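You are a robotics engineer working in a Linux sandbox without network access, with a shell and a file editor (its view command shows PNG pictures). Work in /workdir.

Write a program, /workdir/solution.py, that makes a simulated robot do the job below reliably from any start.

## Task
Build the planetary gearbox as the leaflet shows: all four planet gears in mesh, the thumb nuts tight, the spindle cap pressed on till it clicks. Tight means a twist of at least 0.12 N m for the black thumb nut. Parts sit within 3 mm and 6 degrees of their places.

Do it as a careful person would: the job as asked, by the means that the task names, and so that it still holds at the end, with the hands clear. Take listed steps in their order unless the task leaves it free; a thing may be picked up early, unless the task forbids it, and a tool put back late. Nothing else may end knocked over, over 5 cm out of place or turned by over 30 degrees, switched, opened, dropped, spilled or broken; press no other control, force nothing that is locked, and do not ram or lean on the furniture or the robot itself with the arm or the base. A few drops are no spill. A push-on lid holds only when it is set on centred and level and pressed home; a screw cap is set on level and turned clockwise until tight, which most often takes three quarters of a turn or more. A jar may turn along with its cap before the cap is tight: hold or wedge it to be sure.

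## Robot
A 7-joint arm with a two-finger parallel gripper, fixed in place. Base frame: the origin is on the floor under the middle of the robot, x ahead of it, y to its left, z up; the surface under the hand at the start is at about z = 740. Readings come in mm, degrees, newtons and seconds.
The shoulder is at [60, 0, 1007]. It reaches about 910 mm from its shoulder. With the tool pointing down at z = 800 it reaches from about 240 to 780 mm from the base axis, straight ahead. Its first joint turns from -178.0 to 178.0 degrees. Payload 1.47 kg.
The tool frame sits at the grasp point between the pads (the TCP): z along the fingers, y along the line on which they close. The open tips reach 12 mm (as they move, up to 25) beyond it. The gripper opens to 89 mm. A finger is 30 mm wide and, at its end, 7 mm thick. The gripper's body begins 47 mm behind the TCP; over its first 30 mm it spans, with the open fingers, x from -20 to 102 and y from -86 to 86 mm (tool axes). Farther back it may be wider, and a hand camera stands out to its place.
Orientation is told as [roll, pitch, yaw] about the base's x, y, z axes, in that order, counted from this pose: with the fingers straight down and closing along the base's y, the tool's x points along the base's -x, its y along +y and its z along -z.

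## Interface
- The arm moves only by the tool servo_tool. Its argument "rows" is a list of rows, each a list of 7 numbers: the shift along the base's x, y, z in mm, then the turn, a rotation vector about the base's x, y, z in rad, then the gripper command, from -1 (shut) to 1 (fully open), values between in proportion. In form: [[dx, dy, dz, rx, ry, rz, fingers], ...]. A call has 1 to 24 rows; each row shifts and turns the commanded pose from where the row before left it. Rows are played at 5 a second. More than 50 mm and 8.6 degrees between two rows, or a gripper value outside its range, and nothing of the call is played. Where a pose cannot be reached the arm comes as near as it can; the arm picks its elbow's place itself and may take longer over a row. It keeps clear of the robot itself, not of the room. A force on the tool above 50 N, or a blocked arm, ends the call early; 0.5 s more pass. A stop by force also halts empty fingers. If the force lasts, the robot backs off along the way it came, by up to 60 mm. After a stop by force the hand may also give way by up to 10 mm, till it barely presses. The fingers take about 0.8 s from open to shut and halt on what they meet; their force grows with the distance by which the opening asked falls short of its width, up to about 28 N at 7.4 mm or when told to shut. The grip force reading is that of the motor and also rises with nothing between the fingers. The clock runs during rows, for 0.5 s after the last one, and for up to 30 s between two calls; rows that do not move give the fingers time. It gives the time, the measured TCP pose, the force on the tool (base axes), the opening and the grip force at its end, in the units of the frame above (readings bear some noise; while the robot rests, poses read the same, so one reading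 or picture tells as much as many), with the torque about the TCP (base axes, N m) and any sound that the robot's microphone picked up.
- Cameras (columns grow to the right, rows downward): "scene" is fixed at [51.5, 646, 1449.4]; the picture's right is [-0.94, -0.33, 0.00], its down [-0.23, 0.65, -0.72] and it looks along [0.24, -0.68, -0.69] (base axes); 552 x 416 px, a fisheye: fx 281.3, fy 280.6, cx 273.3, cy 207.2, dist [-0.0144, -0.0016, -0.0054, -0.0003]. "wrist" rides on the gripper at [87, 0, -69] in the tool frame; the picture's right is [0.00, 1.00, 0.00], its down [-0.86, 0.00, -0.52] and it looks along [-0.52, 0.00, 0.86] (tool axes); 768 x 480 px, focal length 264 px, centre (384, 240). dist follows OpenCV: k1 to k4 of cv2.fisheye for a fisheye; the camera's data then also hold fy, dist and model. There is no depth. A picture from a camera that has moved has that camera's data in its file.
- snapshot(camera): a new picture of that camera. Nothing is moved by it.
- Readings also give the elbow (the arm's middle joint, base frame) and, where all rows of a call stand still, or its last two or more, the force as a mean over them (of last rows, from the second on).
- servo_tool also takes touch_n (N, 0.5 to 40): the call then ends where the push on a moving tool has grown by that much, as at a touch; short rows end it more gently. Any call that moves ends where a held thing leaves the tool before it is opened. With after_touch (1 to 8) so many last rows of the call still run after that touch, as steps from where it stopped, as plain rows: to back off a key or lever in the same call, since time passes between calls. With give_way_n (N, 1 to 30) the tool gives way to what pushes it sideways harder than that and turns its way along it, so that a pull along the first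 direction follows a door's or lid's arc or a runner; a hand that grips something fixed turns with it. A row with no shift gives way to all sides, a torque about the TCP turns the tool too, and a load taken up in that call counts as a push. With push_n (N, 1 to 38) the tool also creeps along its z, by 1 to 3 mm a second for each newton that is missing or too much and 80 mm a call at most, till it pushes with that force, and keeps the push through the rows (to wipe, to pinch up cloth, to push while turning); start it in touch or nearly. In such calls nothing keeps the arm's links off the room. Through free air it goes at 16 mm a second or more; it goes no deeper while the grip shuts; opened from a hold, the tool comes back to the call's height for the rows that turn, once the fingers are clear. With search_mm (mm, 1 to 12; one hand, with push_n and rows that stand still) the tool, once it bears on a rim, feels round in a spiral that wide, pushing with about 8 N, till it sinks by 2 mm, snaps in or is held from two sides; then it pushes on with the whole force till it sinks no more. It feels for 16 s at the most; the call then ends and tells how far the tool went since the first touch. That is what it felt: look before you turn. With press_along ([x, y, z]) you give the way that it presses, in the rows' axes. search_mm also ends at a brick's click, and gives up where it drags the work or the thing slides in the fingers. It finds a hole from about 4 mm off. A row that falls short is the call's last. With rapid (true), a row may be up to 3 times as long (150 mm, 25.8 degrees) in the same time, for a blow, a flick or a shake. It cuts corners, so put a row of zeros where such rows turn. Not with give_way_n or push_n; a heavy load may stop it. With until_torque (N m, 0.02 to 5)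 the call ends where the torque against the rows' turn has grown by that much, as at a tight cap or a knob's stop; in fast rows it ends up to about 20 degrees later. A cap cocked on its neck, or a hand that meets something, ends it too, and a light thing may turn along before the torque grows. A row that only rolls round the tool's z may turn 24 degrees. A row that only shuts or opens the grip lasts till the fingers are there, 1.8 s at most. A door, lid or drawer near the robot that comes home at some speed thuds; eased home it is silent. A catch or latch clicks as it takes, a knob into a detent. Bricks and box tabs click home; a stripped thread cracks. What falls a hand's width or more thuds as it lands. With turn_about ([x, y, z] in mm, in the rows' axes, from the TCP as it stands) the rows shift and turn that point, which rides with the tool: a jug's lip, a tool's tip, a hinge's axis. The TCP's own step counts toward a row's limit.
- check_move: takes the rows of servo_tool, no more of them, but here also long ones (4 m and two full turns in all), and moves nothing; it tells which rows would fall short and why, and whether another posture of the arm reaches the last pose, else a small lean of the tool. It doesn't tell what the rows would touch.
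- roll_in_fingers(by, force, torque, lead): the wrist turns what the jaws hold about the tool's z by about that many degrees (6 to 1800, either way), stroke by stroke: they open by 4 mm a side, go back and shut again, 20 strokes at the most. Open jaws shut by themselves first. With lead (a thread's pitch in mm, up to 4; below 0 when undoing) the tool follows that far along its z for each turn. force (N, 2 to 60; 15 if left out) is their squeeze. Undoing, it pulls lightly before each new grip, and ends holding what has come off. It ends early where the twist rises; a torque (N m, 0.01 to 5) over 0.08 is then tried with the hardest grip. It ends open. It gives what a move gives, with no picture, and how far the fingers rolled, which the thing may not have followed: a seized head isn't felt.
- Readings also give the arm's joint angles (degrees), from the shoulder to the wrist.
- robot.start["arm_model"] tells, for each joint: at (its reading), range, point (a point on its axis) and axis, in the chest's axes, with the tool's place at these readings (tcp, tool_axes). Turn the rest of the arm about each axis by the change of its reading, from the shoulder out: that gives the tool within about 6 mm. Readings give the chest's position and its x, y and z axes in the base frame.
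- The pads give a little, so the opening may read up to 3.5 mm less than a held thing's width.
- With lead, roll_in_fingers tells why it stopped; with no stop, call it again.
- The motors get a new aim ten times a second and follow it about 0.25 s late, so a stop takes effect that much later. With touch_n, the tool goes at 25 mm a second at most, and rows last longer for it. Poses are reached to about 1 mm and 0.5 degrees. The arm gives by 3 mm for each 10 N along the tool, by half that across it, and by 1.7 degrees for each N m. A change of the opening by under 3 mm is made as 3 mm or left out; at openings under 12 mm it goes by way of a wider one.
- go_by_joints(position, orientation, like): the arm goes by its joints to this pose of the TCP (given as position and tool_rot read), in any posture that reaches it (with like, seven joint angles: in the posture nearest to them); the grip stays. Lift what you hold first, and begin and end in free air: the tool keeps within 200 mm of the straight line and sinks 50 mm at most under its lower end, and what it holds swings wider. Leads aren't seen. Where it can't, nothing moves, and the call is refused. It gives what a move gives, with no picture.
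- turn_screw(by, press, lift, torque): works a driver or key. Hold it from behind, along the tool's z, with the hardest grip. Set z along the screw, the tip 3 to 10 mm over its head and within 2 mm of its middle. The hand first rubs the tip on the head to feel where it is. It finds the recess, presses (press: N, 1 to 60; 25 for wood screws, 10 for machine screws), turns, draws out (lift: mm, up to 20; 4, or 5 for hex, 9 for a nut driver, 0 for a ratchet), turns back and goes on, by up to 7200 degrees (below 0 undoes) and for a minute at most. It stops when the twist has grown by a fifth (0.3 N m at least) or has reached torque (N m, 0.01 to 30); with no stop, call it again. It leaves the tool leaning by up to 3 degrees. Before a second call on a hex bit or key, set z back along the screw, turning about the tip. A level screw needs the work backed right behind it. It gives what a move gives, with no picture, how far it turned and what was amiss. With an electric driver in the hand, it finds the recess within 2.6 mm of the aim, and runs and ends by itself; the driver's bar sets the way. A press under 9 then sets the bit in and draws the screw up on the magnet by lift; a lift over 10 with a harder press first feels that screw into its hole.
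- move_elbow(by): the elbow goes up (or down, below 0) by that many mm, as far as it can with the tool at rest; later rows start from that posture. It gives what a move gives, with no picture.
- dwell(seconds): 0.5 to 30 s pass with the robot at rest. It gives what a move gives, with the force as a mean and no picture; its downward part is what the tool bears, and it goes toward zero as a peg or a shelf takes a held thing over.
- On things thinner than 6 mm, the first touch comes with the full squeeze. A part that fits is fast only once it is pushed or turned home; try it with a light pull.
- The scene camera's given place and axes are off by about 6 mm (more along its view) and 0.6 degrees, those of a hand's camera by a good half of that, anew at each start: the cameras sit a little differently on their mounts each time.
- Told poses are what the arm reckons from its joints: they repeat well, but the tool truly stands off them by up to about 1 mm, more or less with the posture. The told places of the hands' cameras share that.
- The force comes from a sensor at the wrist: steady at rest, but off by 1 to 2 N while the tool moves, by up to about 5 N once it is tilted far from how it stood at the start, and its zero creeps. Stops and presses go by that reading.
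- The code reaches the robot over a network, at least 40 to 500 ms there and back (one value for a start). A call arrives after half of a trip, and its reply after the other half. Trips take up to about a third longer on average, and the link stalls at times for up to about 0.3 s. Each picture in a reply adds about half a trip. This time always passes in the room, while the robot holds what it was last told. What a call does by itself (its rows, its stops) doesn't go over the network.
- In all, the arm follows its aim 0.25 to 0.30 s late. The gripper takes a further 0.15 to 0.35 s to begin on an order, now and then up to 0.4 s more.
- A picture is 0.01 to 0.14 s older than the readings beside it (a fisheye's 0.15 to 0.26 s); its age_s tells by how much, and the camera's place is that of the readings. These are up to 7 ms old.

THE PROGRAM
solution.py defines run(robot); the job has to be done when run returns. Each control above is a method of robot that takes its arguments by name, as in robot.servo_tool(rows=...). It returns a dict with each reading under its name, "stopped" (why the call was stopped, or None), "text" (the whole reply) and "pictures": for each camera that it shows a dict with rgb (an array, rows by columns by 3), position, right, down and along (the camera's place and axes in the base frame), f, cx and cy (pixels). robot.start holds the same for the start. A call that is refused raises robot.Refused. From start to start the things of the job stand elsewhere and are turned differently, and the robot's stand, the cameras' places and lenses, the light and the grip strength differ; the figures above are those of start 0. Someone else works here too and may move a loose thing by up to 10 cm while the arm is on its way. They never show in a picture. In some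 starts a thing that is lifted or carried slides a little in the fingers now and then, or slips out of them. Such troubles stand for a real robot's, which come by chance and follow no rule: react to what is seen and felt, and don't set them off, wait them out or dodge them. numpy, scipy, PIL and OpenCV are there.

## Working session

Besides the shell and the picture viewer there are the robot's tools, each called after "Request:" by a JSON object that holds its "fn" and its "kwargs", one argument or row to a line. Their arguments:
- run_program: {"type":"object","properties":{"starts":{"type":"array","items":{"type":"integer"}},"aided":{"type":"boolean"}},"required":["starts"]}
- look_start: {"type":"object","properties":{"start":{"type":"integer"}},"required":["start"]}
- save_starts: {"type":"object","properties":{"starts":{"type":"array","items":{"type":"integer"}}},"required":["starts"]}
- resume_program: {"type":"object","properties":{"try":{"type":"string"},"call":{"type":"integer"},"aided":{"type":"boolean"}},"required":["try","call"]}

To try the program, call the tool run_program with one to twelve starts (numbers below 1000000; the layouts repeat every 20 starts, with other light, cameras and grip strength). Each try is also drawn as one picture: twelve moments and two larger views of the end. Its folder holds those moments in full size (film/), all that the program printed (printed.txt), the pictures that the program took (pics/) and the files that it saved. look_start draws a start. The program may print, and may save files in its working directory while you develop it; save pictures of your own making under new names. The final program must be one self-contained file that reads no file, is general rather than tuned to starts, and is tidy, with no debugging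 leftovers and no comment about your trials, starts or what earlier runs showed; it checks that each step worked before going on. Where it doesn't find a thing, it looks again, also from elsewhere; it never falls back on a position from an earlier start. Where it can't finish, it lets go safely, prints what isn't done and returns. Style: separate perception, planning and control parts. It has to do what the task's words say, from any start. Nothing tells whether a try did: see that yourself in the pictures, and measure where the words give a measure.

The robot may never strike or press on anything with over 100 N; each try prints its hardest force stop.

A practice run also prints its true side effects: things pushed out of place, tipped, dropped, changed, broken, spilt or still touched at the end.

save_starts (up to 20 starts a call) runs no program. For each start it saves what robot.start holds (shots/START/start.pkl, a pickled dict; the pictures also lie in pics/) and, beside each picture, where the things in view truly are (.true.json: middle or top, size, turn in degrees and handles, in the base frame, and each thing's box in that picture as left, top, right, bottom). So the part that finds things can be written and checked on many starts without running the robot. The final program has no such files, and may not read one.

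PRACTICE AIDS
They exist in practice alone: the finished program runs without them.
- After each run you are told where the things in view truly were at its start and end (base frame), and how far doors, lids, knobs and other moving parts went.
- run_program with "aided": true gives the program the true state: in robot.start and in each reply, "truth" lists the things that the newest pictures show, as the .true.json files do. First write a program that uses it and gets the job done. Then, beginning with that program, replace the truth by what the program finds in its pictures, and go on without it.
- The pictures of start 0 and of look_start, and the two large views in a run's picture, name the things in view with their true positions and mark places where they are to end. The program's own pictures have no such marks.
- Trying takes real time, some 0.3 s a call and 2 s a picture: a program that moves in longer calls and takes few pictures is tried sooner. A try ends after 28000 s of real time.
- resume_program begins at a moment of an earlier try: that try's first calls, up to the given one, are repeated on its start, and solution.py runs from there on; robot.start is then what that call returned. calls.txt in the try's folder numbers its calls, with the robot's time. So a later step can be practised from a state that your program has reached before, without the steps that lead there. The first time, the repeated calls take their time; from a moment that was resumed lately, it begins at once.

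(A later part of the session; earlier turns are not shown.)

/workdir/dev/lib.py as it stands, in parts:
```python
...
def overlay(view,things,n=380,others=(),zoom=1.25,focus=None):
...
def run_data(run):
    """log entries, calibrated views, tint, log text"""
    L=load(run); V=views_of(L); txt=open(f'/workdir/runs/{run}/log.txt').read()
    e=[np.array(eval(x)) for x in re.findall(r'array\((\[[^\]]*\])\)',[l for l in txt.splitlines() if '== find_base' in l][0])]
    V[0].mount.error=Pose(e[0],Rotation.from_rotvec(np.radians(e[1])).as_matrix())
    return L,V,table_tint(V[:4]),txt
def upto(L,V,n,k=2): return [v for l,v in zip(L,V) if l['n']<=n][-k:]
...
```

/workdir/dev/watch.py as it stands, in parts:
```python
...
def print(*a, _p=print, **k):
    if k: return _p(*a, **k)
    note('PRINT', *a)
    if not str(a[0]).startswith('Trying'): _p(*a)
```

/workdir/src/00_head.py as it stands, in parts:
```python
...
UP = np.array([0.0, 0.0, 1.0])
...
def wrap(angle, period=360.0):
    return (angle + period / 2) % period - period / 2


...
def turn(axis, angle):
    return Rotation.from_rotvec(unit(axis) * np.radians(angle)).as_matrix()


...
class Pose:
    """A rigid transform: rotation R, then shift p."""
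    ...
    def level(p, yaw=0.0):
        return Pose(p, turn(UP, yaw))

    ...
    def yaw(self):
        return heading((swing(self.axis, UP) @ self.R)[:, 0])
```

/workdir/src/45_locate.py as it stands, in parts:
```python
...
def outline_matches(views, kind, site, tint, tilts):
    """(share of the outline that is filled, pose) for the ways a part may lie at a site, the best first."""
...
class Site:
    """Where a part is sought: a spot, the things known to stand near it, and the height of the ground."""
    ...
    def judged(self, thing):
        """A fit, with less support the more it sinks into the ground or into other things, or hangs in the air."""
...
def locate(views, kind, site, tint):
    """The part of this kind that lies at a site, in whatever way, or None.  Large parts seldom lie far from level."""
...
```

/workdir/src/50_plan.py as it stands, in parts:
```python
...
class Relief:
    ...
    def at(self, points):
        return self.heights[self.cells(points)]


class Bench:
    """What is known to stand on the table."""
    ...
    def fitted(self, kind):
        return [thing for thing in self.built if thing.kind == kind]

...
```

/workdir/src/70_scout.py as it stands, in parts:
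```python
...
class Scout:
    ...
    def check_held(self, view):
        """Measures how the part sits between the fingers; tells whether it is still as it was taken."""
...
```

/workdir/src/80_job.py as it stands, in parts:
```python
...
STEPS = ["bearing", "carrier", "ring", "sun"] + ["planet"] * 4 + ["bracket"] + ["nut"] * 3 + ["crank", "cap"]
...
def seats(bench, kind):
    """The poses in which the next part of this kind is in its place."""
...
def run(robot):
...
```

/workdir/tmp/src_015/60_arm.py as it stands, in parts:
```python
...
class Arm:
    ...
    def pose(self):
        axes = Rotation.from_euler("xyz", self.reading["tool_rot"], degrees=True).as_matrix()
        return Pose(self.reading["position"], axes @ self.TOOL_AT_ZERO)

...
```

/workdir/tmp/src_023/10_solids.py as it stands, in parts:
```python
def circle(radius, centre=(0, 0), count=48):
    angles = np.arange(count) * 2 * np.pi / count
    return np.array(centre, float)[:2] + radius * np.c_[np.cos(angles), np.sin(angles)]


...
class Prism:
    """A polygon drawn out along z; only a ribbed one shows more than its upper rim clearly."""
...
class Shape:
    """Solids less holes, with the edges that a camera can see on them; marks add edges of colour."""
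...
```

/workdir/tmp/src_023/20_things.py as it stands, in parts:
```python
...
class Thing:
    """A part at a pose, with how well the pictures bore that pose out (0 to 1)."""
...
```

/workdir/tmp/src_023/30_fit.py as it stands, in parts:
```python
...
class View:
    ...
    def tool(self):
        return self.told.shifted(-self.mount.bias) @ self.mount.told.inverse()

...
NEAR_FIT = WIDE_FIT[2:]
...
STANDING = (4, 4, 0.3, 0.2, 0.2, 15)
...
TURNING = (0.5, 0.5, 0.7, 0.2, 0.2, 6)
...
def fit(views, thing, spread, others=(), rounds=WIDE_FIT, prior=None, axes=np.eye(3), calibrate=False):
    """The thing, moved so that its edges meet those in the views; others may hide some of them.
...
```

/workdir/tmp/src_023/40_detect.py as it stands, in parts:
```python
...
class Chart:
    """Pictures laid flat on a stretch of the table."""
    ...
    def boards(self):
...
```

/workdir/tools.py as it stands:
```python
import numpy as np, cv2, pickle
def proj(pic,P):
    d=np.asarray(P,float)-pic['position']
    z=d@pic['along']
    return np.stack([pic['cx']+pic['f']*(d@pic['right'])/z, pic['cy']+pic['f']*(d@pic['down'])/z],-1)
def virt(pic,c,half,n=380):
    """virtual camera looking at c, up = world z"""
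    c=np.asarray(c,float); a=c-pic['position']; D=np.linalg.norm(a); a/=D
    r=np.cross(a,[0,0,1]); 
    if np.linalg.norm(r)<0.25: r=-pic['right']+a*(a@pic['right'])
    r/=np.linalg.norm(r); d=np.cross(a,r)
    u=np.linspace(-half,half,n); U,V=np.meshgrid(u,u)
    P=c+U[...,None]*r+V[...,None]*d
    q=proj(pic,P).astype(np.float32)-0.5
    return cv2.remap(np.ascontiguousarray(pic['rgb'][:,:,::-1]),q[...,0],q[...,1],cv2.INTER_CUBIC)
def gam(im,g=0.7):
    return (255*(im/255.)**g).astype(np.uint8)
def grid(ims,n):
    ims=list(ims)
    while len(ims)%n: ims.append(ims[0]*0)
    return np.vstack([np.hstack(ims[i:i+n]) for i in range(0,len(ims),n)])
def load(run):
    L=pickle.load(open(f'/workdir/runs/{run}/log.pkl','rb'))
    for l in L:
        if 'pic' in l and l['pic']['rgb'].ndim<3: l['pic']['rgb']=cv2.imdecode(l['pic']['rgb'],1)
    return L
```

```bash
cd /workdir && cat > tmp/t43.py <<'E'
exec(open('/workdir/dev/lib.py').read())
L,V,tint,txt=run_data('024_start129'); n=39; spot=np.array([-5.54,-577.02])
b=Bench(); ch=Chart(V[:4],(-300,-800),(700,100),2.0,tint); b.boards=ch.boards(); print(b.boards)
W=upto(L,V,n); site=Site(spot,[],b.ground)
M=outline_matches(W,'nut',site,tint,(0,14,30,45,60,75,90,105,125,150,180)); print([(round(float(s),2),round(p.tilt),p.p.round()) for s,p in M[:6]])
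r=locate(W,'nut',site,tint); print(r and (r.middle,r.pose.tilt,r.support))
t=fit(W,Thing('nut',Pose.level([-3,-576,749])),STANDING); print(t.middle,t.support,site.judged(t).support)
cv2.imwrite('tmp/a.png',np.hstack([overlay(v,[r or t],300,zoom=5) for v in W]+[overlay(v,[t],300,zoom=2) for v in W]))
E
python tmp/t43.py; grep -E "==|!!" runs/024_start127/log.txt | grep -vE "lower|find|inspect" | cut -c1-230 | awk '/find_base/ || (/#1[5-9][0-9]\]/) || /#(4[89]|5[0-9]|6[0-9])[0-9]\]/ || /#(9[5-9][0-9]|10[0-9][0-9])\]/' | head -60; grep find_base runs/024_*/log.txt | sed -E 's/.*start([0-9]+).*s(0\.[0-9]+)>,/\1 \2/'
```

```text
[array([[ -60.67, -526.47],
       [  92.2 , -686.4 ],
       [ 274.4 , -512.23],
       [ 121.53, -352.3 ]]), array([[ 280.56, -161.25],
       [ 424.87, -327.77],
       [ 614.53, -163.4 ],
       [ 470.22,    3.12]])]
[(0.66, 45, array([  -9., -573.,  744.])), (0.7, 30, array([ -14., -581.,  743.])), (0.65, 0, array([  -9., -579.,  742.])), (0.69, 14, array([  -5., -578.,  740.])), (0.67, 180, array([  -7., -578.,  758.])), (0.73, 60, array([ -15., -574.,  746.]))]
(array([  -7.84, -577.93,  742.12]), np.float64(26.280993784504393), np.float64(0.18115865353782123))
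[  -2.44 -576.89  756.13] 0.7428080530724496 0.7428080530724496
[257s #154] == check_built  -> True [('base', [404.5, -99.7], 84.2, 0.7), ('carrier', [405.9, -99.8], -0.8, 0.65), ('sun', [405.0, -99.6], -0.1, 0.57)] cpu0.2
[257s #154] == seen planet [-0.3  0.1 -0.2] [1.  1.5 0. ] s0.60
[257s #154] == put_on    cpu0.8
[257s #154] == choose (planet) -> (<planet p[313.07 159.1  749.63] yaw3.5 tilt0.3 s0.69>, <grip w14 c0.2 lean0 p[-2.6 -1.5 40.1]>, True)  cpu2.8
[263s #156] == seen planet [-0.1  0.2 -0.1] [-0.2  0.   0.2] s0.66
[269s #161] == check_held  -> True p[ 3.   0.  40.4] axis[-0.5  0.1] yaw30.2 s0.47 cpu0.1
[274s #163] == check_held  -> True p[ 3.   0.1 40.4] axis[-0.6  0.1] yaw30.5 s0.58 cpu0.1
[274s #163] == check_built  -> True [('base', [405.7, -99.4], 84.2, 0.7), ('carrier', [406.0, -99.6], -1.2, 0.68), ('sun', [405.6, -99.6], -1.0, 0.67)] cpu0.1
[311s #190] == check_held  -> False p[ 0.3  0.1 40.7] axis[6.3 0. ] yaw33.6 s0.56 cpu0.1
[311s #190] == check_built  -> True [('base', [405.7, -99.3], 84.2, 0.7), ('carrier', [406.0, -99.2], 3.7, 0.65), ('sun', [405.8, -99.7], -13.1, 0.6)] cpu0.2
[311s #190] !! SETBACK the planet could not be lined up with its place
[882s #495] == tighten  -> 0.17  cpu0.1
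[882s #495] == run_down  -> 0.17  cpu0.5
[885s #497] == put_on    cpu1.0
[885s #497] == choose (crank) -> (<crank p[ 491.64 -267.63  748.77] yaw121.6 tilt0.4 s0.71>, <grip w26 c0.0 lean0 p[ 0.   0.  26.2]>, True)  cpu0.5
[892s #500] == seen crank [-0.1  0.1 -0.2] [ 0.1 -0.1  0. ] s0.71
[898s #505] == check_held  -> True p[-0.4  0.2 25.9] axis[1.  0.2] yaw-179.5 s0.56 cpu0.1
[902s #507] == check_held  -> True p[-0.4  0.1 25.9] axis[0.8 0.3] yaw-179.7 s0.62 cpu0.0
[902s #507] == check_built  -> True [('base', [406.4, -99.4], 84.1, 0.7), ('carrier', [406.1, -98.9], 5.9, 0.47), ('sun', [406.5, -99.2], -11.3, 0.46)] cpu0.3
[949s #542] == check_held  -> True p[-0.6  0.1 25.6] axis[1.  0.2] yaw-178.5 s0.62 cpu0.0
[949s #542] == check_built  -> True [('base', [406.5, -99.3], 84.0, 0.7), ('carrier', [406.0, -99.2], 4.8, 0.53), ('sun', [406.7, -99.2], -10.5, 0.42)] cpu0.2
[1003s #579] == check_held  -> False p[-1.   0.2 25. ] axis[3.5 0.1] yaw-173.4 s0.64 cpu0.0
[1003s #579] == check_built  -> True [('base', [405.9, -100.1], 84.1, 0.7), ('carrier', [405.6, -100.8], 3.5, 0.6), ('sun', [405.8, -100.8], -13.0, 0.48)] cpu0.3
[1003s #579] !! SETBACK the crank could not be lined up with its place
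[1022s #590] == choose (crank) -> (<crank p[ 481.76 -301.25  748.71] yaw60.3 tilt0.3 s0.71>, <grip w26 c0.0 lean0 p[ 0.   0.  26.2]>, True)  cpu0.7
[1027s #592] == seen crank [ 0.3  0.4 -0.1] [ 0.  -0.  -0.1] s0.71
[1033s #597] == check_held  -> True p[-0.1  0.1 26.5] axis[0.7 0.1] yaw179.9 s0.63 cpu0.0
[1037s #599] == check_held  -> True p[-0.1  0.1 26.4] axis[0.7 0.4] yaw-179.9 s0.61 cpu0.1
[1037s #599] == check_built  -> True [('base', [406.0, -100.0], 84.1, 0.7), ('carrier', [405.7, -100.9], 3.4, 0.58), ('sun', [406.0, -100.7], -13.0, 0.48)] cpu0.2
[1084s #634] == check_held  -> True p[-0.3 -0.  25.9] axis[ 1.5 -0.2] yaw-178.1 s0.60 cpu0.1
[1084s #634] == check_built  -> True [('base', [405.9, -100.1], 84.1, 0.7), ('carrier', [405.7, -101.2], 3.7, 0.56), ('sun', [405.8, -100.8], -13.0, 0.48)] cpu0.3
[1137s #671] == check_held  -> False p[-1.1  0.2 25.4] axis[ 4.8 -0.4] yaw-173.9 s0.62 cpu0.1
[1137s #671] == check_built  -> True [('base', [405.7, -100.9], 84.0, 0.7), ('carrier', [405.6, -102.0], 2.6, 0.59), ('sun', [405.7, -101.6], -13.0, 0.48)] cpu0.3
[1137s #671] !! SETBACK the crank could not be lined up with its place
[1156s #682] == choose (crank) -> (<crank p[ 482.19 -302.58  748.8 ] yaw60.0 tilt0.4 s0.72>, <grip w26 c0.0 lean0 p[ 0.   0.  26.2]>, True)  cpu0.8
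[1162s #684] == seen crank [-0.   0.6 -0.2] [-0.  -0.1 -0.2] s0.71
[1168s #689] == check_held  -> True p[-0.4  0.1 26.1] axis[ 0.8 -0.1] yaw-179.9 s0.62 cpu0.0
[1172s #691] == check_held  -> True p[-0.3  0.1 26.1] axis[0.7 0.1] yaw-179.6 s0.60 cpu0.1
[1172s #691] == check_built  -> True [('base', [405.9, -100.8], 84.0, 0.7), ('carrier', [405.7, -102.0], 2.4, 0.58), ('sun', [405.7, -102.4], -14.8, 0.44)] cpu0.3
[1602s #986] == check_held  -> False p[-0.9  0.2 24.5] axis[ 5.8 -0.1] yaw-174.5 s0.61 cpu0.1
[1602s #986] == check_built  -> True [('base', [405.1, -101.7], 84.0, 0.7), ('carrier', [405.0, -102.8], -0.4, 0.59), ('sun', [404.5, -103.4], -8.9, 0.49)] cpu0.3
[1602s #986] !! SETBACK the crank could not be lined up with its place
[1620s #997] == choose (crank) -> (<crank p[ 483.46 -301.23  749.61] yaw59.1 tilt0.6 s0.71>, <grip w26 c0.0 lean0 p[ 0.   0.  26.2]>, True)  cpu0.6
[1626s #999] == seen crank [-0.5  0.2 -0.3] [-0.  -0.1  0. ] s0.72
[1631s #1004] == check_held  -> True p[-0.3  0.2 26.3] axis[0.8 0.1] yaw-180.0 s0.62 cpu0.0
[1636s #1006] == check_held  -> True p[-0.3  0.1 26.3] axis[0.8 0.4] yaw-179.8 s0.60 cpu0.1
[1636s #1006] == check_built  -> True [('base', [404.9, -102.0], 84.0, 0.7), ('carrier', [404.8, -103.1], -1.2, 0.62), ('sun', [404.4, -103.6], -4.1, 0.48)] cpu0.2
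[1645s #1013] == seen crank [-0.   0.1  0.5] [-0.1  0.1 -3.6] s0.57
[1647s #1015] == seen crank [0.2 0.2 0.3] [ 0.3  0.1 -3.4] s0.57
[1651s #1018] == check_built  -> True [('base', [404.9, -102.4], 84.0, 0.7), ('carrier', [404.8, -103.5], -1.2, 0.62), ('sun', [404.4, -104.0], -4.1, 0.48)] cpu0.1
[1651s #1018] == seen crank [-0.4 -0.2 -0.7] [-0.6 -0.  -0.3] s0.69
[1651s #1018] == put_on    cpu0.8
[1651s #1018] == choose (cap) -> (<cap p[ 390.84 -421.76  749.12] yaw-2.5 tilt0.8 s0.70>, <grip w18 c0.0 lean0 p[ 0.   0.  29.2]>, True)  cpu1.1
[1655s #1020] == seen cap [ 0.1  0.  -0. ] [-0.  0.  4.] s0.67
[1661s #1025] == check_held  -> True p[ 0.5  0.  29.7] axis[0.3 0. ] yaw-60.0 s0.57 cpu0.0
[1668s #1028] == check_held  -> True p[ 0.4  0.1 29.7] axis[ 0.1 -0. ] yaw-60.0 s0.49 cpu0.0
[1668s #1028] == check_built  -> True [('base', [404.9, -102.6], 84.0, 0.7), ('carrier', [404.8, -103.7], -1.2, 0.62), ('sun', [404.3, -104.2], -4.1, 0.48)] cpu0.1
[1683s #1037] == put_on    cpu0.2
120 0.76 array([ 3.53, -0.27,  0.68]), array([-0.12,  0.3 , -0.15])) cpu7.2
121 0.75 array([ 1.16, -2.65, -3.9 ]), array([-0.29, -0.31, -0.01])) cpu7.1
122 0.73 array([0.88, 1.32, 3.02]), array([-0.18,  0.02, -0.07])) cpu7.2
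123 0.76 array([ 0.99,  1.35, -5.3 ]), array([-0.31, -0.11,  0.08])) cpu6.8
124 0.78 array([ 0.72, -1.65,  1.38]), array([ 0.1 , -0.36,  0.24])) cpu7.4
125 0.77 array([0.5 , 0.29, 2.6 ]), array([ 0.16, -0.17,  0.28])) cpu7.2
126 0.75 array([1.32, 2.18, 6.54]), array([-0.24, -0.43, -0.22])) cpu7.0
127 0.70 array([-0.09,  0.46,  4.84]), array([-0.17, -0.3 ,  0.26])) cpu7.0
128 0.73 array([-2.14,  0.54, -1.05]), array([-0.35, -0.18,  0.14])) cpu7.0
129 0.78 array([-1.61, -0.05,  0.3 ]), array([ 0.  , -0.  , -0.34])) cpu7.2
130 0.76 array([1.05, 0.79, 3.29]), array([-0.36, -0.07,  0.42])) cpu7.3
131 0.74 array([ 0.28, -4.44, -6.02]), array([-0.17, -0.13,  0.15])) cpu7.1
```

View /workdir/tmp/a.png

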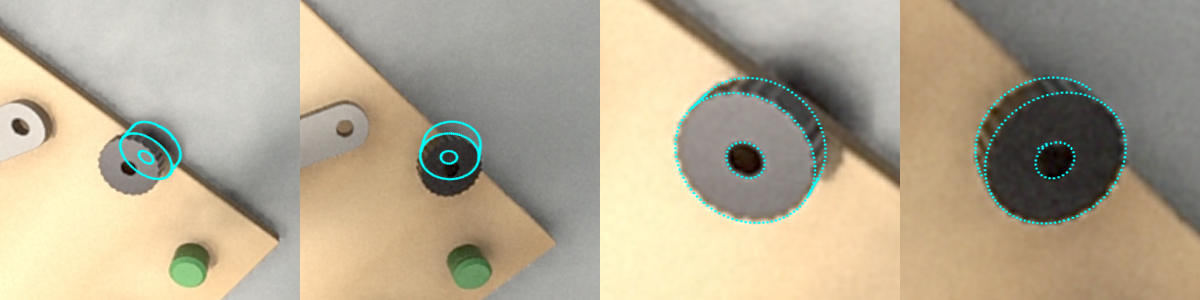

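```bash
cd /workdir && cat > tmp/t44.py <<'E'
exec(open('/workdir/dev/lib.py').read())
def one(run,verbose):
    L,V,tint,txt=run_data(run); b=Bench(); kind=None; cnt=0; out=[]; lastheld=None
    for line in txt.splitlines():
        m=re.search(r'== choose \((\w+)',line)
        if m: kind=m[1]
        if '== put_on' in line: cnt+=1
        m=re.search(r'#(\d+)\] == check_held.*p\[([^\]]*)\] axis\[([^\]]*)\] yaw(\S+)',line)
        if m: lastheld=(int(m[1]),np.array(m[2].split(),float),float(m[4]))
        m=re.search(r'#(\d+)\] == check_built +-> True (\[.*\]) cpu',line)
        if not m or 'sun' not in m[2] or cnt>12: continue
        n=int(m[1]); T=eval(m[2]); b.built=[Thing('base',Pose.level([*T[0][1],740],T[0][2]))]
        for k in STEPS[:cnt+(lastheld[0]!=n)]:
            t=Thing(k,seats(b,k)[0])
            for x in T[1:]:
                if x[0]==k: t=Thing(k,Pose.level([*x[1],t.pose.p[2]],T[0][2]+x[2]))
            b.built.append(t)
        v=upto(L,V,n,1)[0]; sun=b.fitted('sun')[0]; oth=[t for t in b.built if t is not sun]
        if lastheld[0]==n: oth.append(Thing(kind,v.tool@Pose(lastheld[1],turn(UP,lastheld[2])@turn([1,0,0],180))))
        R=[fit([v],sun.at(sun.pose@Pose.level((0,0,0),a)),TURNING,oth,NEAR_FIT) for a in (0,15,30,45)]
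        out.append((n,kind,lastheld[0]==n,[(round(wrap(r.pose.yaw-T[0][2],60)),round(float(r.support),2)) for r in R]))
    return out
for r in one('024_start127',1)[3:22]: print(*r)
from multiprocessing import Pool
def f(run): return [(run[-3:],*r) for r in one(run,0)]
with Pool(2) as p: R=sum(p.map(f,[f'024_start{s}' for s in (120,121,122,123,124,125,126,128,130,131)]),[])
for k in ('sun','planet','bracket','nut','crank'):
  for h in (True,False):
    d=[max([s for a,s in r[4] if abs(wrap(a-r[4][0][0],60))>8]+[0])-r[4][0][1] for r in R if r[2]==k and r[3]==h]
    if d: print(k,h,len(d),'margin',np.percentile(d,[50,90,100]).round(2),'own',np.percentile([r[4][0][1] for r in R if r[2]==k and r[3]==h],[0,50]).round(2))
E
python tmp/t44.py
```

```text
163 planet True [(-1, 0.66), (13, 0.44), (29, 0.61), (-17, 0.43)]
190 planet True [(-13, 0.6), (3, 0.45), (17, 0.63), (-28, 0.45)]
212 planet True [(-14, 0.64), (1, 0.48), (16, 0.67), (-30, 0.48)]
217 planet False [(-14, 0.64), (1, 0.48), (16, 0.66), (29, 0.47)]
228 planet True [(-14, 0.62), (1, 0.52), (16, 0.66), (-30, 0.5)]
233 planet False [(-14, 0.61), (1, 0.53), (16, 0.65), (-29, 0.53)]
263 planet True [(-14, 0.51), (4, 0.39), (16, 0.52), (-27, 0.37)]
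268 planet False [(-13, 0.56), (4, 0.55), (17, 0.6), (-28, 0.55)]
277 bracket True [(-13, 0.58), (2, 0.46), (17, 0.57), (-28, 0.46)]
282 bracket False [(-10, 0.66), (7, 0.72), (16, 0.74), (26, 0.71)]
291 nut True [(-16, 0.51), (1, 0.49), (15, 0.55), (28, 0.49)]
363 nut True [(-13, 0.62), (5, 0.64), (17, 0.72), (25, 0.67)]
435 nut True [(-13, 0.51), (6, 0.53), (18, 0.59), (-29, 0.52)]
507 crank True [(-12, 0.48), (7, 0.44), (18, 0.51), (-24, 0.45)]
542 crank True [(-10, 0.41), (7, 0.38), (20, 0.44), (-25, 0.38)]
579 crank True [(-13, 0.47), (6, 0.48), (16, 0.5), (-24, 0.46)]
599 crank True [(-12, 0.42), (5, 0.41), (17, 0.43), (-30, 0.41)]
634 crank True [(-12, 0.39), (0, 0.4), (15, 0.41), (28, 0.4)]
671 crank True [(-13, 0.4), (9, 0.49), (15, 0.44), (-22, 0.45)]
sun False 10 margin [-0.02 -0.02 -0.02] own [0.65 0.72]
planet True 41 margin [0.   0.01 0.02] own [0.53 0.68]
planet False 40 margin [-0.03 -0.01 -0.01] own [0.55 0.7 ]
bracket True 11 margin [0.   0.01 0.01] own [0.61 0.68]
bracket False 10 margin [-0.04 -0.03 -0.02] own [0.71 0.76]
nut True 27 margin [-0.05  0.    0.05] own [0.27 0.68]
crank True 9 margin [-0.03  0.01  0.03] own [0.47 0.64]
crank False 9 margin [-0.05 -0.02 -0.01] own [0.62 0.73]
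```

```bash
cd /workdir && python - <<'E'
s=open('tmp/t44.py').read()
s=s.replace("def one(run","SHAPES['hex']=Shape([Prism(circle(8.35,count=6),33.8,42)],spacing=0.6)\ndef one(run",1)
s=s.replace("R=[fit([v],sun.at(sun.pose@Pose.level((0,0,0),a)),TURNING,oth,NEAR_FIT) for a in (0,15,30,45)]","sun=fit([v],sun,TURNING,oth,NEAR_FIT); R=[fit([v],Thing('hex',sun.pose@Pose.level((0,0,0),a)),(0.3,0.3,0.5,0.2,0.2,5),oth,NEAR_FIT) for a in (0,15,30,45)]")
s+='''
print([r for r in R if max([s for a,s in r[4] if abs(wrap(a-r[4][0][0],60))>8]+[0])-r[4][0][1]>-0.03])
'''
open('tmp/t45.py','w').write(s)
E
python tmp/t45.py
```

```text
163 planet True [(-1, 0.61), (5, 0.53), (-27, 0.45), (-7, 0.55)]
190 planet True [(-14, 0.48), (14, 0.58), (18, 0.62), (25, 0.56)]
212 planet True [(-6, 0.47), (13, 0.59), (17, 0.66), (24, 0.59)]
217 planet False [(-6, 0.47), (11, 0.65), (15, 0.68), (21, 0.61)]
228 planet True [(-14, 0.45), (11, 0.67), (15, 0.67), (23, 0.62)]
233 planet False [(-14, 0.51), (9, 0.62), (16, 0.67), (23, 0.6)]
263 planet True [(-14, 0.0), (1, 0.0), (16, 0.0), (-29, 0.0)]
268 planet False [(-10, 0.51), (11, 0.66), (15, 0.65), (27, 0.54)]
277 bracket True [(-10, 0.45), (3, 0.52), (16, 0.51), (-27, 0.51)]
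282 bracket False [(-11, 0.58), (11, 0.69), (17, 0.73), (-29, 0.56)]
291 nut True [(-22, 0.56), (3, 0.57), (17, 0.7), (20, 0.7)]
363 nut True [(-15, 0.49), (14, 0.63), (18, 0.73), (22, 0.63)]
435 nut True [(-12, 0.48), (13, 0.65), (18, 0.69), (22, 0.67)]
507 crank True [(-14, 0.46), (8, 0.46), (18, 0.49), (-29, 0.44)]
542 crank True [(-8, 0.25), (11, 0.37), (16, 0.38), (-29, 0.27)]
579 crank True [(-8, 0.44), (4, 0.47), (16, 0.48), (28, 0.44)]
599 crank True [(-11, 0.33), (8, 0.41), (17, 0.41), (-28, 0.35)]
634 crank True [(-7, 0.39), (2, 0.42), (13, 0.41), (-27, 0.36)]
671 crank True [(-10, 0.4), (7, 0.48), (13, 0.48), (-25, 0.39)]
sun False 10 margin [-0.08 -0.05 -0.05] own [0.6 0.7]
planet True 41 margin [0.   0.   0.09] own [0. 0.]
planet False 40 margin [-0.09 -0.04 -0.01] own [0.57 0.7 ]
bracket True 11 margin [-0.06 -0.03 -0.02] own [0.57 0.62]
bracket False 10 margin [-0.16 -0.08 -0.07] own [0.71 0.76]
nut True 27 margin [-0.11  0.    0.41] own [0.  0.7]
crank True 9 margin [-0.09  0.    0.  ] own [0.   0.61]
crank False 9 margin [-0.08 -0.05 -0.05] own [0.72 0.75]
[('120', 146, 'planet', True, [(-2, 0.0), (13, 0.0), (28, 0.0), (-17, 0.0)]), ('120', 189, 'planet', True, [(0, 0.0), (15, 0.0), (-30, 0.0), (-15, 0.0)]), ('121', 147, 'planet', True, [(1, 0.0), (16, 0.0), (-29, 0.0), (-14, 0.0)]), ('121', 162, 'planet', True, [(0, 0.0), (15, 0.0), (-30, 0.0), (-15, 0.0)]), ('122', 152, 'planet', True, [(2, 0.0), (17, 0.0), (-28, 0.0), (-13, 0.0)]), ('122', 196, 'planet', True, [(0, 0.0), (15, 0.0), (30, 0.0), (-15, 0.0)]), ('122', 454, 'crank', True, [(-2, 0.0), (13, 0.0), (28, 0.0), (-17, 0.0)]), ('123', 147, 'planet', True, [(0, 0.0), (15, 0.0), (-30, 0.0), (-15, 0.0)]), ('123', 176, 'planet', True, [(5, 0.0), (20, 0.0), (-25, 0.0), (-10, 0.0)]), ('123', 191, 'planet',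 True, [(8, 0.0), (23, 0.0), (-22, 0.0), (-7, 0.0)]), ('123', 287, 'nut', True, [(6, 0.0), (21, 0.0), (-24, 0.0), (-9, 0.0)]), ('124', 146, 'planet', True, [(1, 0.0), (16, 0.0), (-29, 0.0), (-14, 0.0)]), ('124', 160, 'planet', True, [(3, 0.4), (16, 0.49), (-28, 0.49), (-13, 0.48)]), ('124', 165, 'planet', False, [(2, 0.71), (13, 0.69), (-23, 0.58), (-8, 0.66)]), ('124', 190, 'planet', True, [(1, 0.37), (17, 0.39), (-29, 0.32), (-12, 0.24)]), ('124', 286, 'nut', True, [(0, 0.0), (15, 0.0), (-30, 0.0), (-15, 0.0)]), ('125', 147, 'planet', True, [(0, 0.0), (15, 0.0), (30, 0.0), (-15, 0.0)]), ('125', 192, 'planet', True, [(0, 0.0), (15, 0.0), (30, 0.0), (-15, 0.0)]), ('125', 197, 'planet', False, [(1, 0.7), (6, 0.69), (-27, 0.62), (-8, 0.69)]), ('125', 421, 'crank', True, [(-1, 0.0), (14, 0.0), (29, 0.0), (-16, 0.0)]), ('126', 169, 'planet', True, [(0, 0.0), (15, 0.0), (-30, 0.0), (-15, 0.0)]), ('126', 228, 'planet', True, [(-1, 0.0), (14, 0.0), (29, 0.0), (-16, 0.0)]), ('126', 330, 'nut', True, [(-3, 0.0), (12, 0.0), (27, 0.0), (-18, 0.0)]), ('128', 162, 'planet', True, [(3, 0.0), (18, 0.0), (-27, 0.0), (-12, 0.0)]), ('128', 177, 'planet', True, [(4, 0.0), (19, 0.0), (-26, 0.0), (-11, 0.0)]), ('128', 191, 'planet', True, [(5, 0.0), (20, 0.0), (-25, 0.0), (-10, 0.0)]), ('128', 207, 'bracket', True, [(3, 0.57), (19, 0.55), (-27, 0.48), (-7, 0.54)]), ('128', 228, 'nut', True, [(3, 0.0), (18, 0.17), (-29, 0.41), (-11, 0.41)]), ('128', 493, 'crank', True, [(2, 0.0), (17, 0.0), (-28, 0.0), (-13, 0.0)]), ('130', 175, 'planet', True, [(-3, 0.0), (12, 0.0), (27, 0.0), (-18, 0.0)]), ('130', 243, 'planet', True, [(-2, 0.0), (13, 0.0), (28, 0.0), (-17, 0.0)]), ('131', 147, 'planet', True, [(0, 0.0), (15, 0.0), (-30, 0.0), (-15, 0.0)]), ('131', 152, 'planet', False, [(-1, 0.59), (8, 0.56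), (-28, 0.51), (-5, 0.6)]), ('131', 161, 'planet', True, [(-1, 0.0), (14, 0.0), (29, 0.0), (-16, 0.0)])]
```

```bash
cd /workdir && wc -l src/*.py && cat src/70_scout.py
```

```text
   113 src/00_head.py
   181 src/10_solids.py
    40 src/15_parts.py
    78 src/20_things.py
   161 src/30_fit.py
   187 src/40_detect.py
   165 src/45_locate.py
   481 src/50_plan.py
   165 src/60_arm.py
   168 src/70_scout.py
   399 src/80_job.py
  2138 total


# =============================================================================
# The job: looking round
# =============================================================================

class Scout:
    """Takes the camera to where it is needed and keeps what is known of the bench up to date."""

    SURE, LIKELY = 0.6, 0.46  # supports of a fit
    SLIDE = (1.3, 1.3, 2.2, 3.5, 3.5, 3.5)  # a held part that seems to have moved less than this has not slid

    def __init__(self, arm, planner, bench):
        self.arm, self.planner, self.bench = arm, planner, bench
        self.overviews, self.overview, self.tint = [], None, None

    def survey(self):
        """Finds the boards and the leaflet from high up."""
        for bearings, lean in (((60, 20, -20, -60), 12), ((-40, 0, 40, 80), 32)):
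            for bearing in bearings:
                self.arm.swing_to(self.planner.lookout(bearing, lean))
                self.overviews.append(self.arm.look())
            self.draw_overview()
            if len(self.bench.boards) >= 2:
                return
        if not self.bench.boards:
            raise Defeat("the boards with the parts were not found")

    def draw_overview(self):
        self.tint = table_tint(self.overviews)
        chart = Chart(self.overviews, (-200, -900), (1150, 1000), 4.0, self.tint)
        self.bench.boards = chart.boards()
        if self.bench.boards:
            self.bench.leaflet = chart.leaflet(self.bench.boards)
            area = self.bench.area
            self.overview = Chart(self.overviews, area.min(0) - 130, area.max(0) + 130, 2.0, self.tint)
            self.bench.boards = max(self.overview.boards(), self.bench.boards, key=len)

    def look_from(self, tool):
        self.arm.travel(tool, None if self.arm.held else FULL_OPENING)
        return self.arm.look()

    def close_up(self, spot, side=0.0, height=110.0):
        """Two views of a spot, far enough apart to tell depths."""
        poses = [self.planner.viewpoint(spot, height, side, aside) for aside in (55, -55)]
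        return [self.look_from(pose) for pose in sorted(poses, key=lambda pose: self.arm.pose.gap_to(pose)[0])]

    def neighbours(self, spot, skip=None):
        return [thing for thing in self.bench.things
                if thing is not skip and np.linalg.norm(thing.middle[:2] - spot[:2]) < thing.shape.radius + 90]

    def inspect(self, kind, spot):
        """The part of this kind at a spot, or None; where the views leave doubt, it looks from another side too."""
        best = None
        for side in (0, 70):
            site = Site(spot, self.neighbours(spot), self.bench.ground)
            found = locate(self.close_up(spot, side), kind, site, self.tint)
            if found is None or any(np.linalg.norm(found.middle - thing.middle) < 9 for thing in site.others):
                break
            best = found if best is None or found.support > best.support else best
            if not 0.36 < found.support < self.SURE:
                break
            spot = found.middle
        return best if best and best.support > self.LIKELY else None

    def charts(self, near):
        """Charts to seek a part in: the overview, unless it has moved since, then new ones from ever farther off."""
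        if near is None:
            yield self.overview
            near = self.bench.loose[-1].middle if self.bench.loose else np.mean(self.bench.boards, (0, 1))
        for spot in self.planner.search_spots(near):
            view = self.look_from(self.planner.viewpoint(spot, 190))
            yield Chart([view], spot - 170, spot + 170, 1.5, self.tint)

    def find(self, kind, near=None, enough=SURE):
        """A part of this kind that is not yet known; `near` is where it was lost, `enough` the support that settles it."""
        checked, doubtful = [], []
        for count, chart in enumerate(self.charts(near)):
            distance = np.linalg.norm(chart.grid - self.planner.linkage.shoulder[:2], axis=2)
            allowed = (distance > 200) & (distance < 850) & (outside(self.bench.area, chart.grid) < 200)
            if self.bench.leaflet is not None:
                allowed &= chart.beside([self.bench.leaflet]) > 10
            if near is None and self.bench.built:
                allowed &= chart.beside([self.bench.base.pose(self.bench.base.shape.corners[:4])[:, :2]]) > 2
            for spot in chart.sightings(kind, self.bench.things, allowed)[:2]:
                if all(np.linalg.norm(spot - other) > 12 for other in checked):
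                    checked.append(spot)
                    found = self.inspect(kind, spot)
                    if found and found.support > enough:
                        return found
                    doubtful += [found] if found else []
            if doubtful and count >= 8:
                break
        if doubtful:
            return best_of(doubtful)
        raise Defeat(f"a {kind} is nowhere to be seen")

    def find_base(self):
        """Finds the base, and from several views of it how the camera really sits on the hand."""
        base = self.find("base")
        self.bench.built = [base]
        turned = [self.planner.linkage.posed(base.pose([0, 0, 120]), side) @ Pose([-20, 0, 0]) for side in (-100, 0, 100)]
        views = self.close_up(base.middle) + [self.look_from(pose) for pose in turned]
        base = base.at(Pose.level([*base.pose.p[:2], TABLE_Z], base.pose.yaw))
        for rounds in (LOOSE_FIT, WIDE_FIT, NEAR_FIT):
            level = Pose.level([*base.pose.p[:2], TABLE_Z], base.pose.yaw)
            base = fit(views, base, STANDING, rounds=rounds, prior=level, calibrate=True)
        base = flattened(best_turned(views, base, STANDING, ()), TABLE_Z)
        if min(fit([view], base, FIRM, (), NEAR_FIT).support for view in views) < 0.38:
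            self.arm.mount.error, self.bench.built = Pose(), []
            raise Setback("the views of the base do not agree")
        self.bench.built = [base]
        self.draw_overview()

    def take_stock(self, kinds):
        """Finds the loose parts, the plainest to see first."""
        for kind in sorted(kinds, key=["bracket", "crank", "cap", "nut", "carrier", "ring", "sun", "planet", "bearing"].index):
            self.bench.loose.append(self.find(kind))
        self.bench.pedestals = [thing for thing in self.bench.loose if thing.kind == "bearing"]

    def refit(self, view, thing, spread, others, axes=np.eye(3)):
        """A thing fitted close to where it should be, or farther off if that fits clearly better."""
        near = fit([view], thing, spread, others, NEAR_FIT, axes=axes)
        if near.support > 0.62:
            return near
        wide = fit([view], thing, np.multiply(spread, np.where(np.array(spread) < 1, 1, 2.5)), others, axes=axes)
        return wide if wide.support > near.support + 0.03 else near

    def check_held(self, view):
        """Measures how the part sits between the fingers; tells whether it is still as it was taken."""
        arm, tool, others = self.arm, view.tool, self.neighbours(view.tool.p)
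        taken = arm.held.at(tool @ arm.taken)
        found = self.refit(view, taken, IN_HAND, others, tool.R)
        if found.support < self.LIKELY:
            slid = [taken.at(tool @ arm.taken.turned(turn([0, 1, 0], lean), 20 * UP).shifted(sag * UP))
                    for lean in (-20, 0, 20) for sag in (0, 5)]
            found = best_of([found] + [self.refit(view, start, IN_HAND, others, tool.R) for start in slid])
        change = arm.taken.step_to(tool.inverse() @ found.pose)
        firm = found.support < 0.38 or np.all(np.abs(np.r_[change[:3], np.degrees(change[3:])]) < self.SLIDE)
        if firm:
            found = fit([view], taken, FIRM, others, NEAR_FIT, axes=tool.R)
        arm.held = found.at(tool.inverse() @ found.pose)
        arm.taken = arm.taken if firm else arm.held.pose
        return firm

    def check_built(self, view):
        """Measures where the base stands and how the gears are turned; tells whether the base was in the view."""
        held = [self.arm.held.at(view.tool @ self.arm.held.pose)] if self.arm.held else []
        base = self.refit(view, self.bench.base, SETTLED, self.bench.built[1:] + held)
        if base.support < self.LIKELY:
            return False
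        self.bench.move_base(flattened(base, TABLE_Z))
        for index, thing in enumerate(self.bench.built):
            if thing.kind in ("carrier", "sun") and not self.bench.fitted("crank"):
                found = self.refit(view, thing, TURNING, [t for t in self.bench.built if t is not thing] + held)
                if found.support > 0.42:
                    self.bench.built[index] = flattened(found, thing.pose.p[2])
        return True

    def find_base_again(self):
        """Finds the base after it has been moved, keeping well above it meanwhile."""
        self.bench.caution = max(self.bench.caution, 60)
        built, self.bench.built = self.bench.built, []
        try:
            base = self.find("base", built[0].middle, self.LIKELY)
        finally:
            self.bench.built = built
        self.bench.move_base(flattened(base, TABLE_Z))
```

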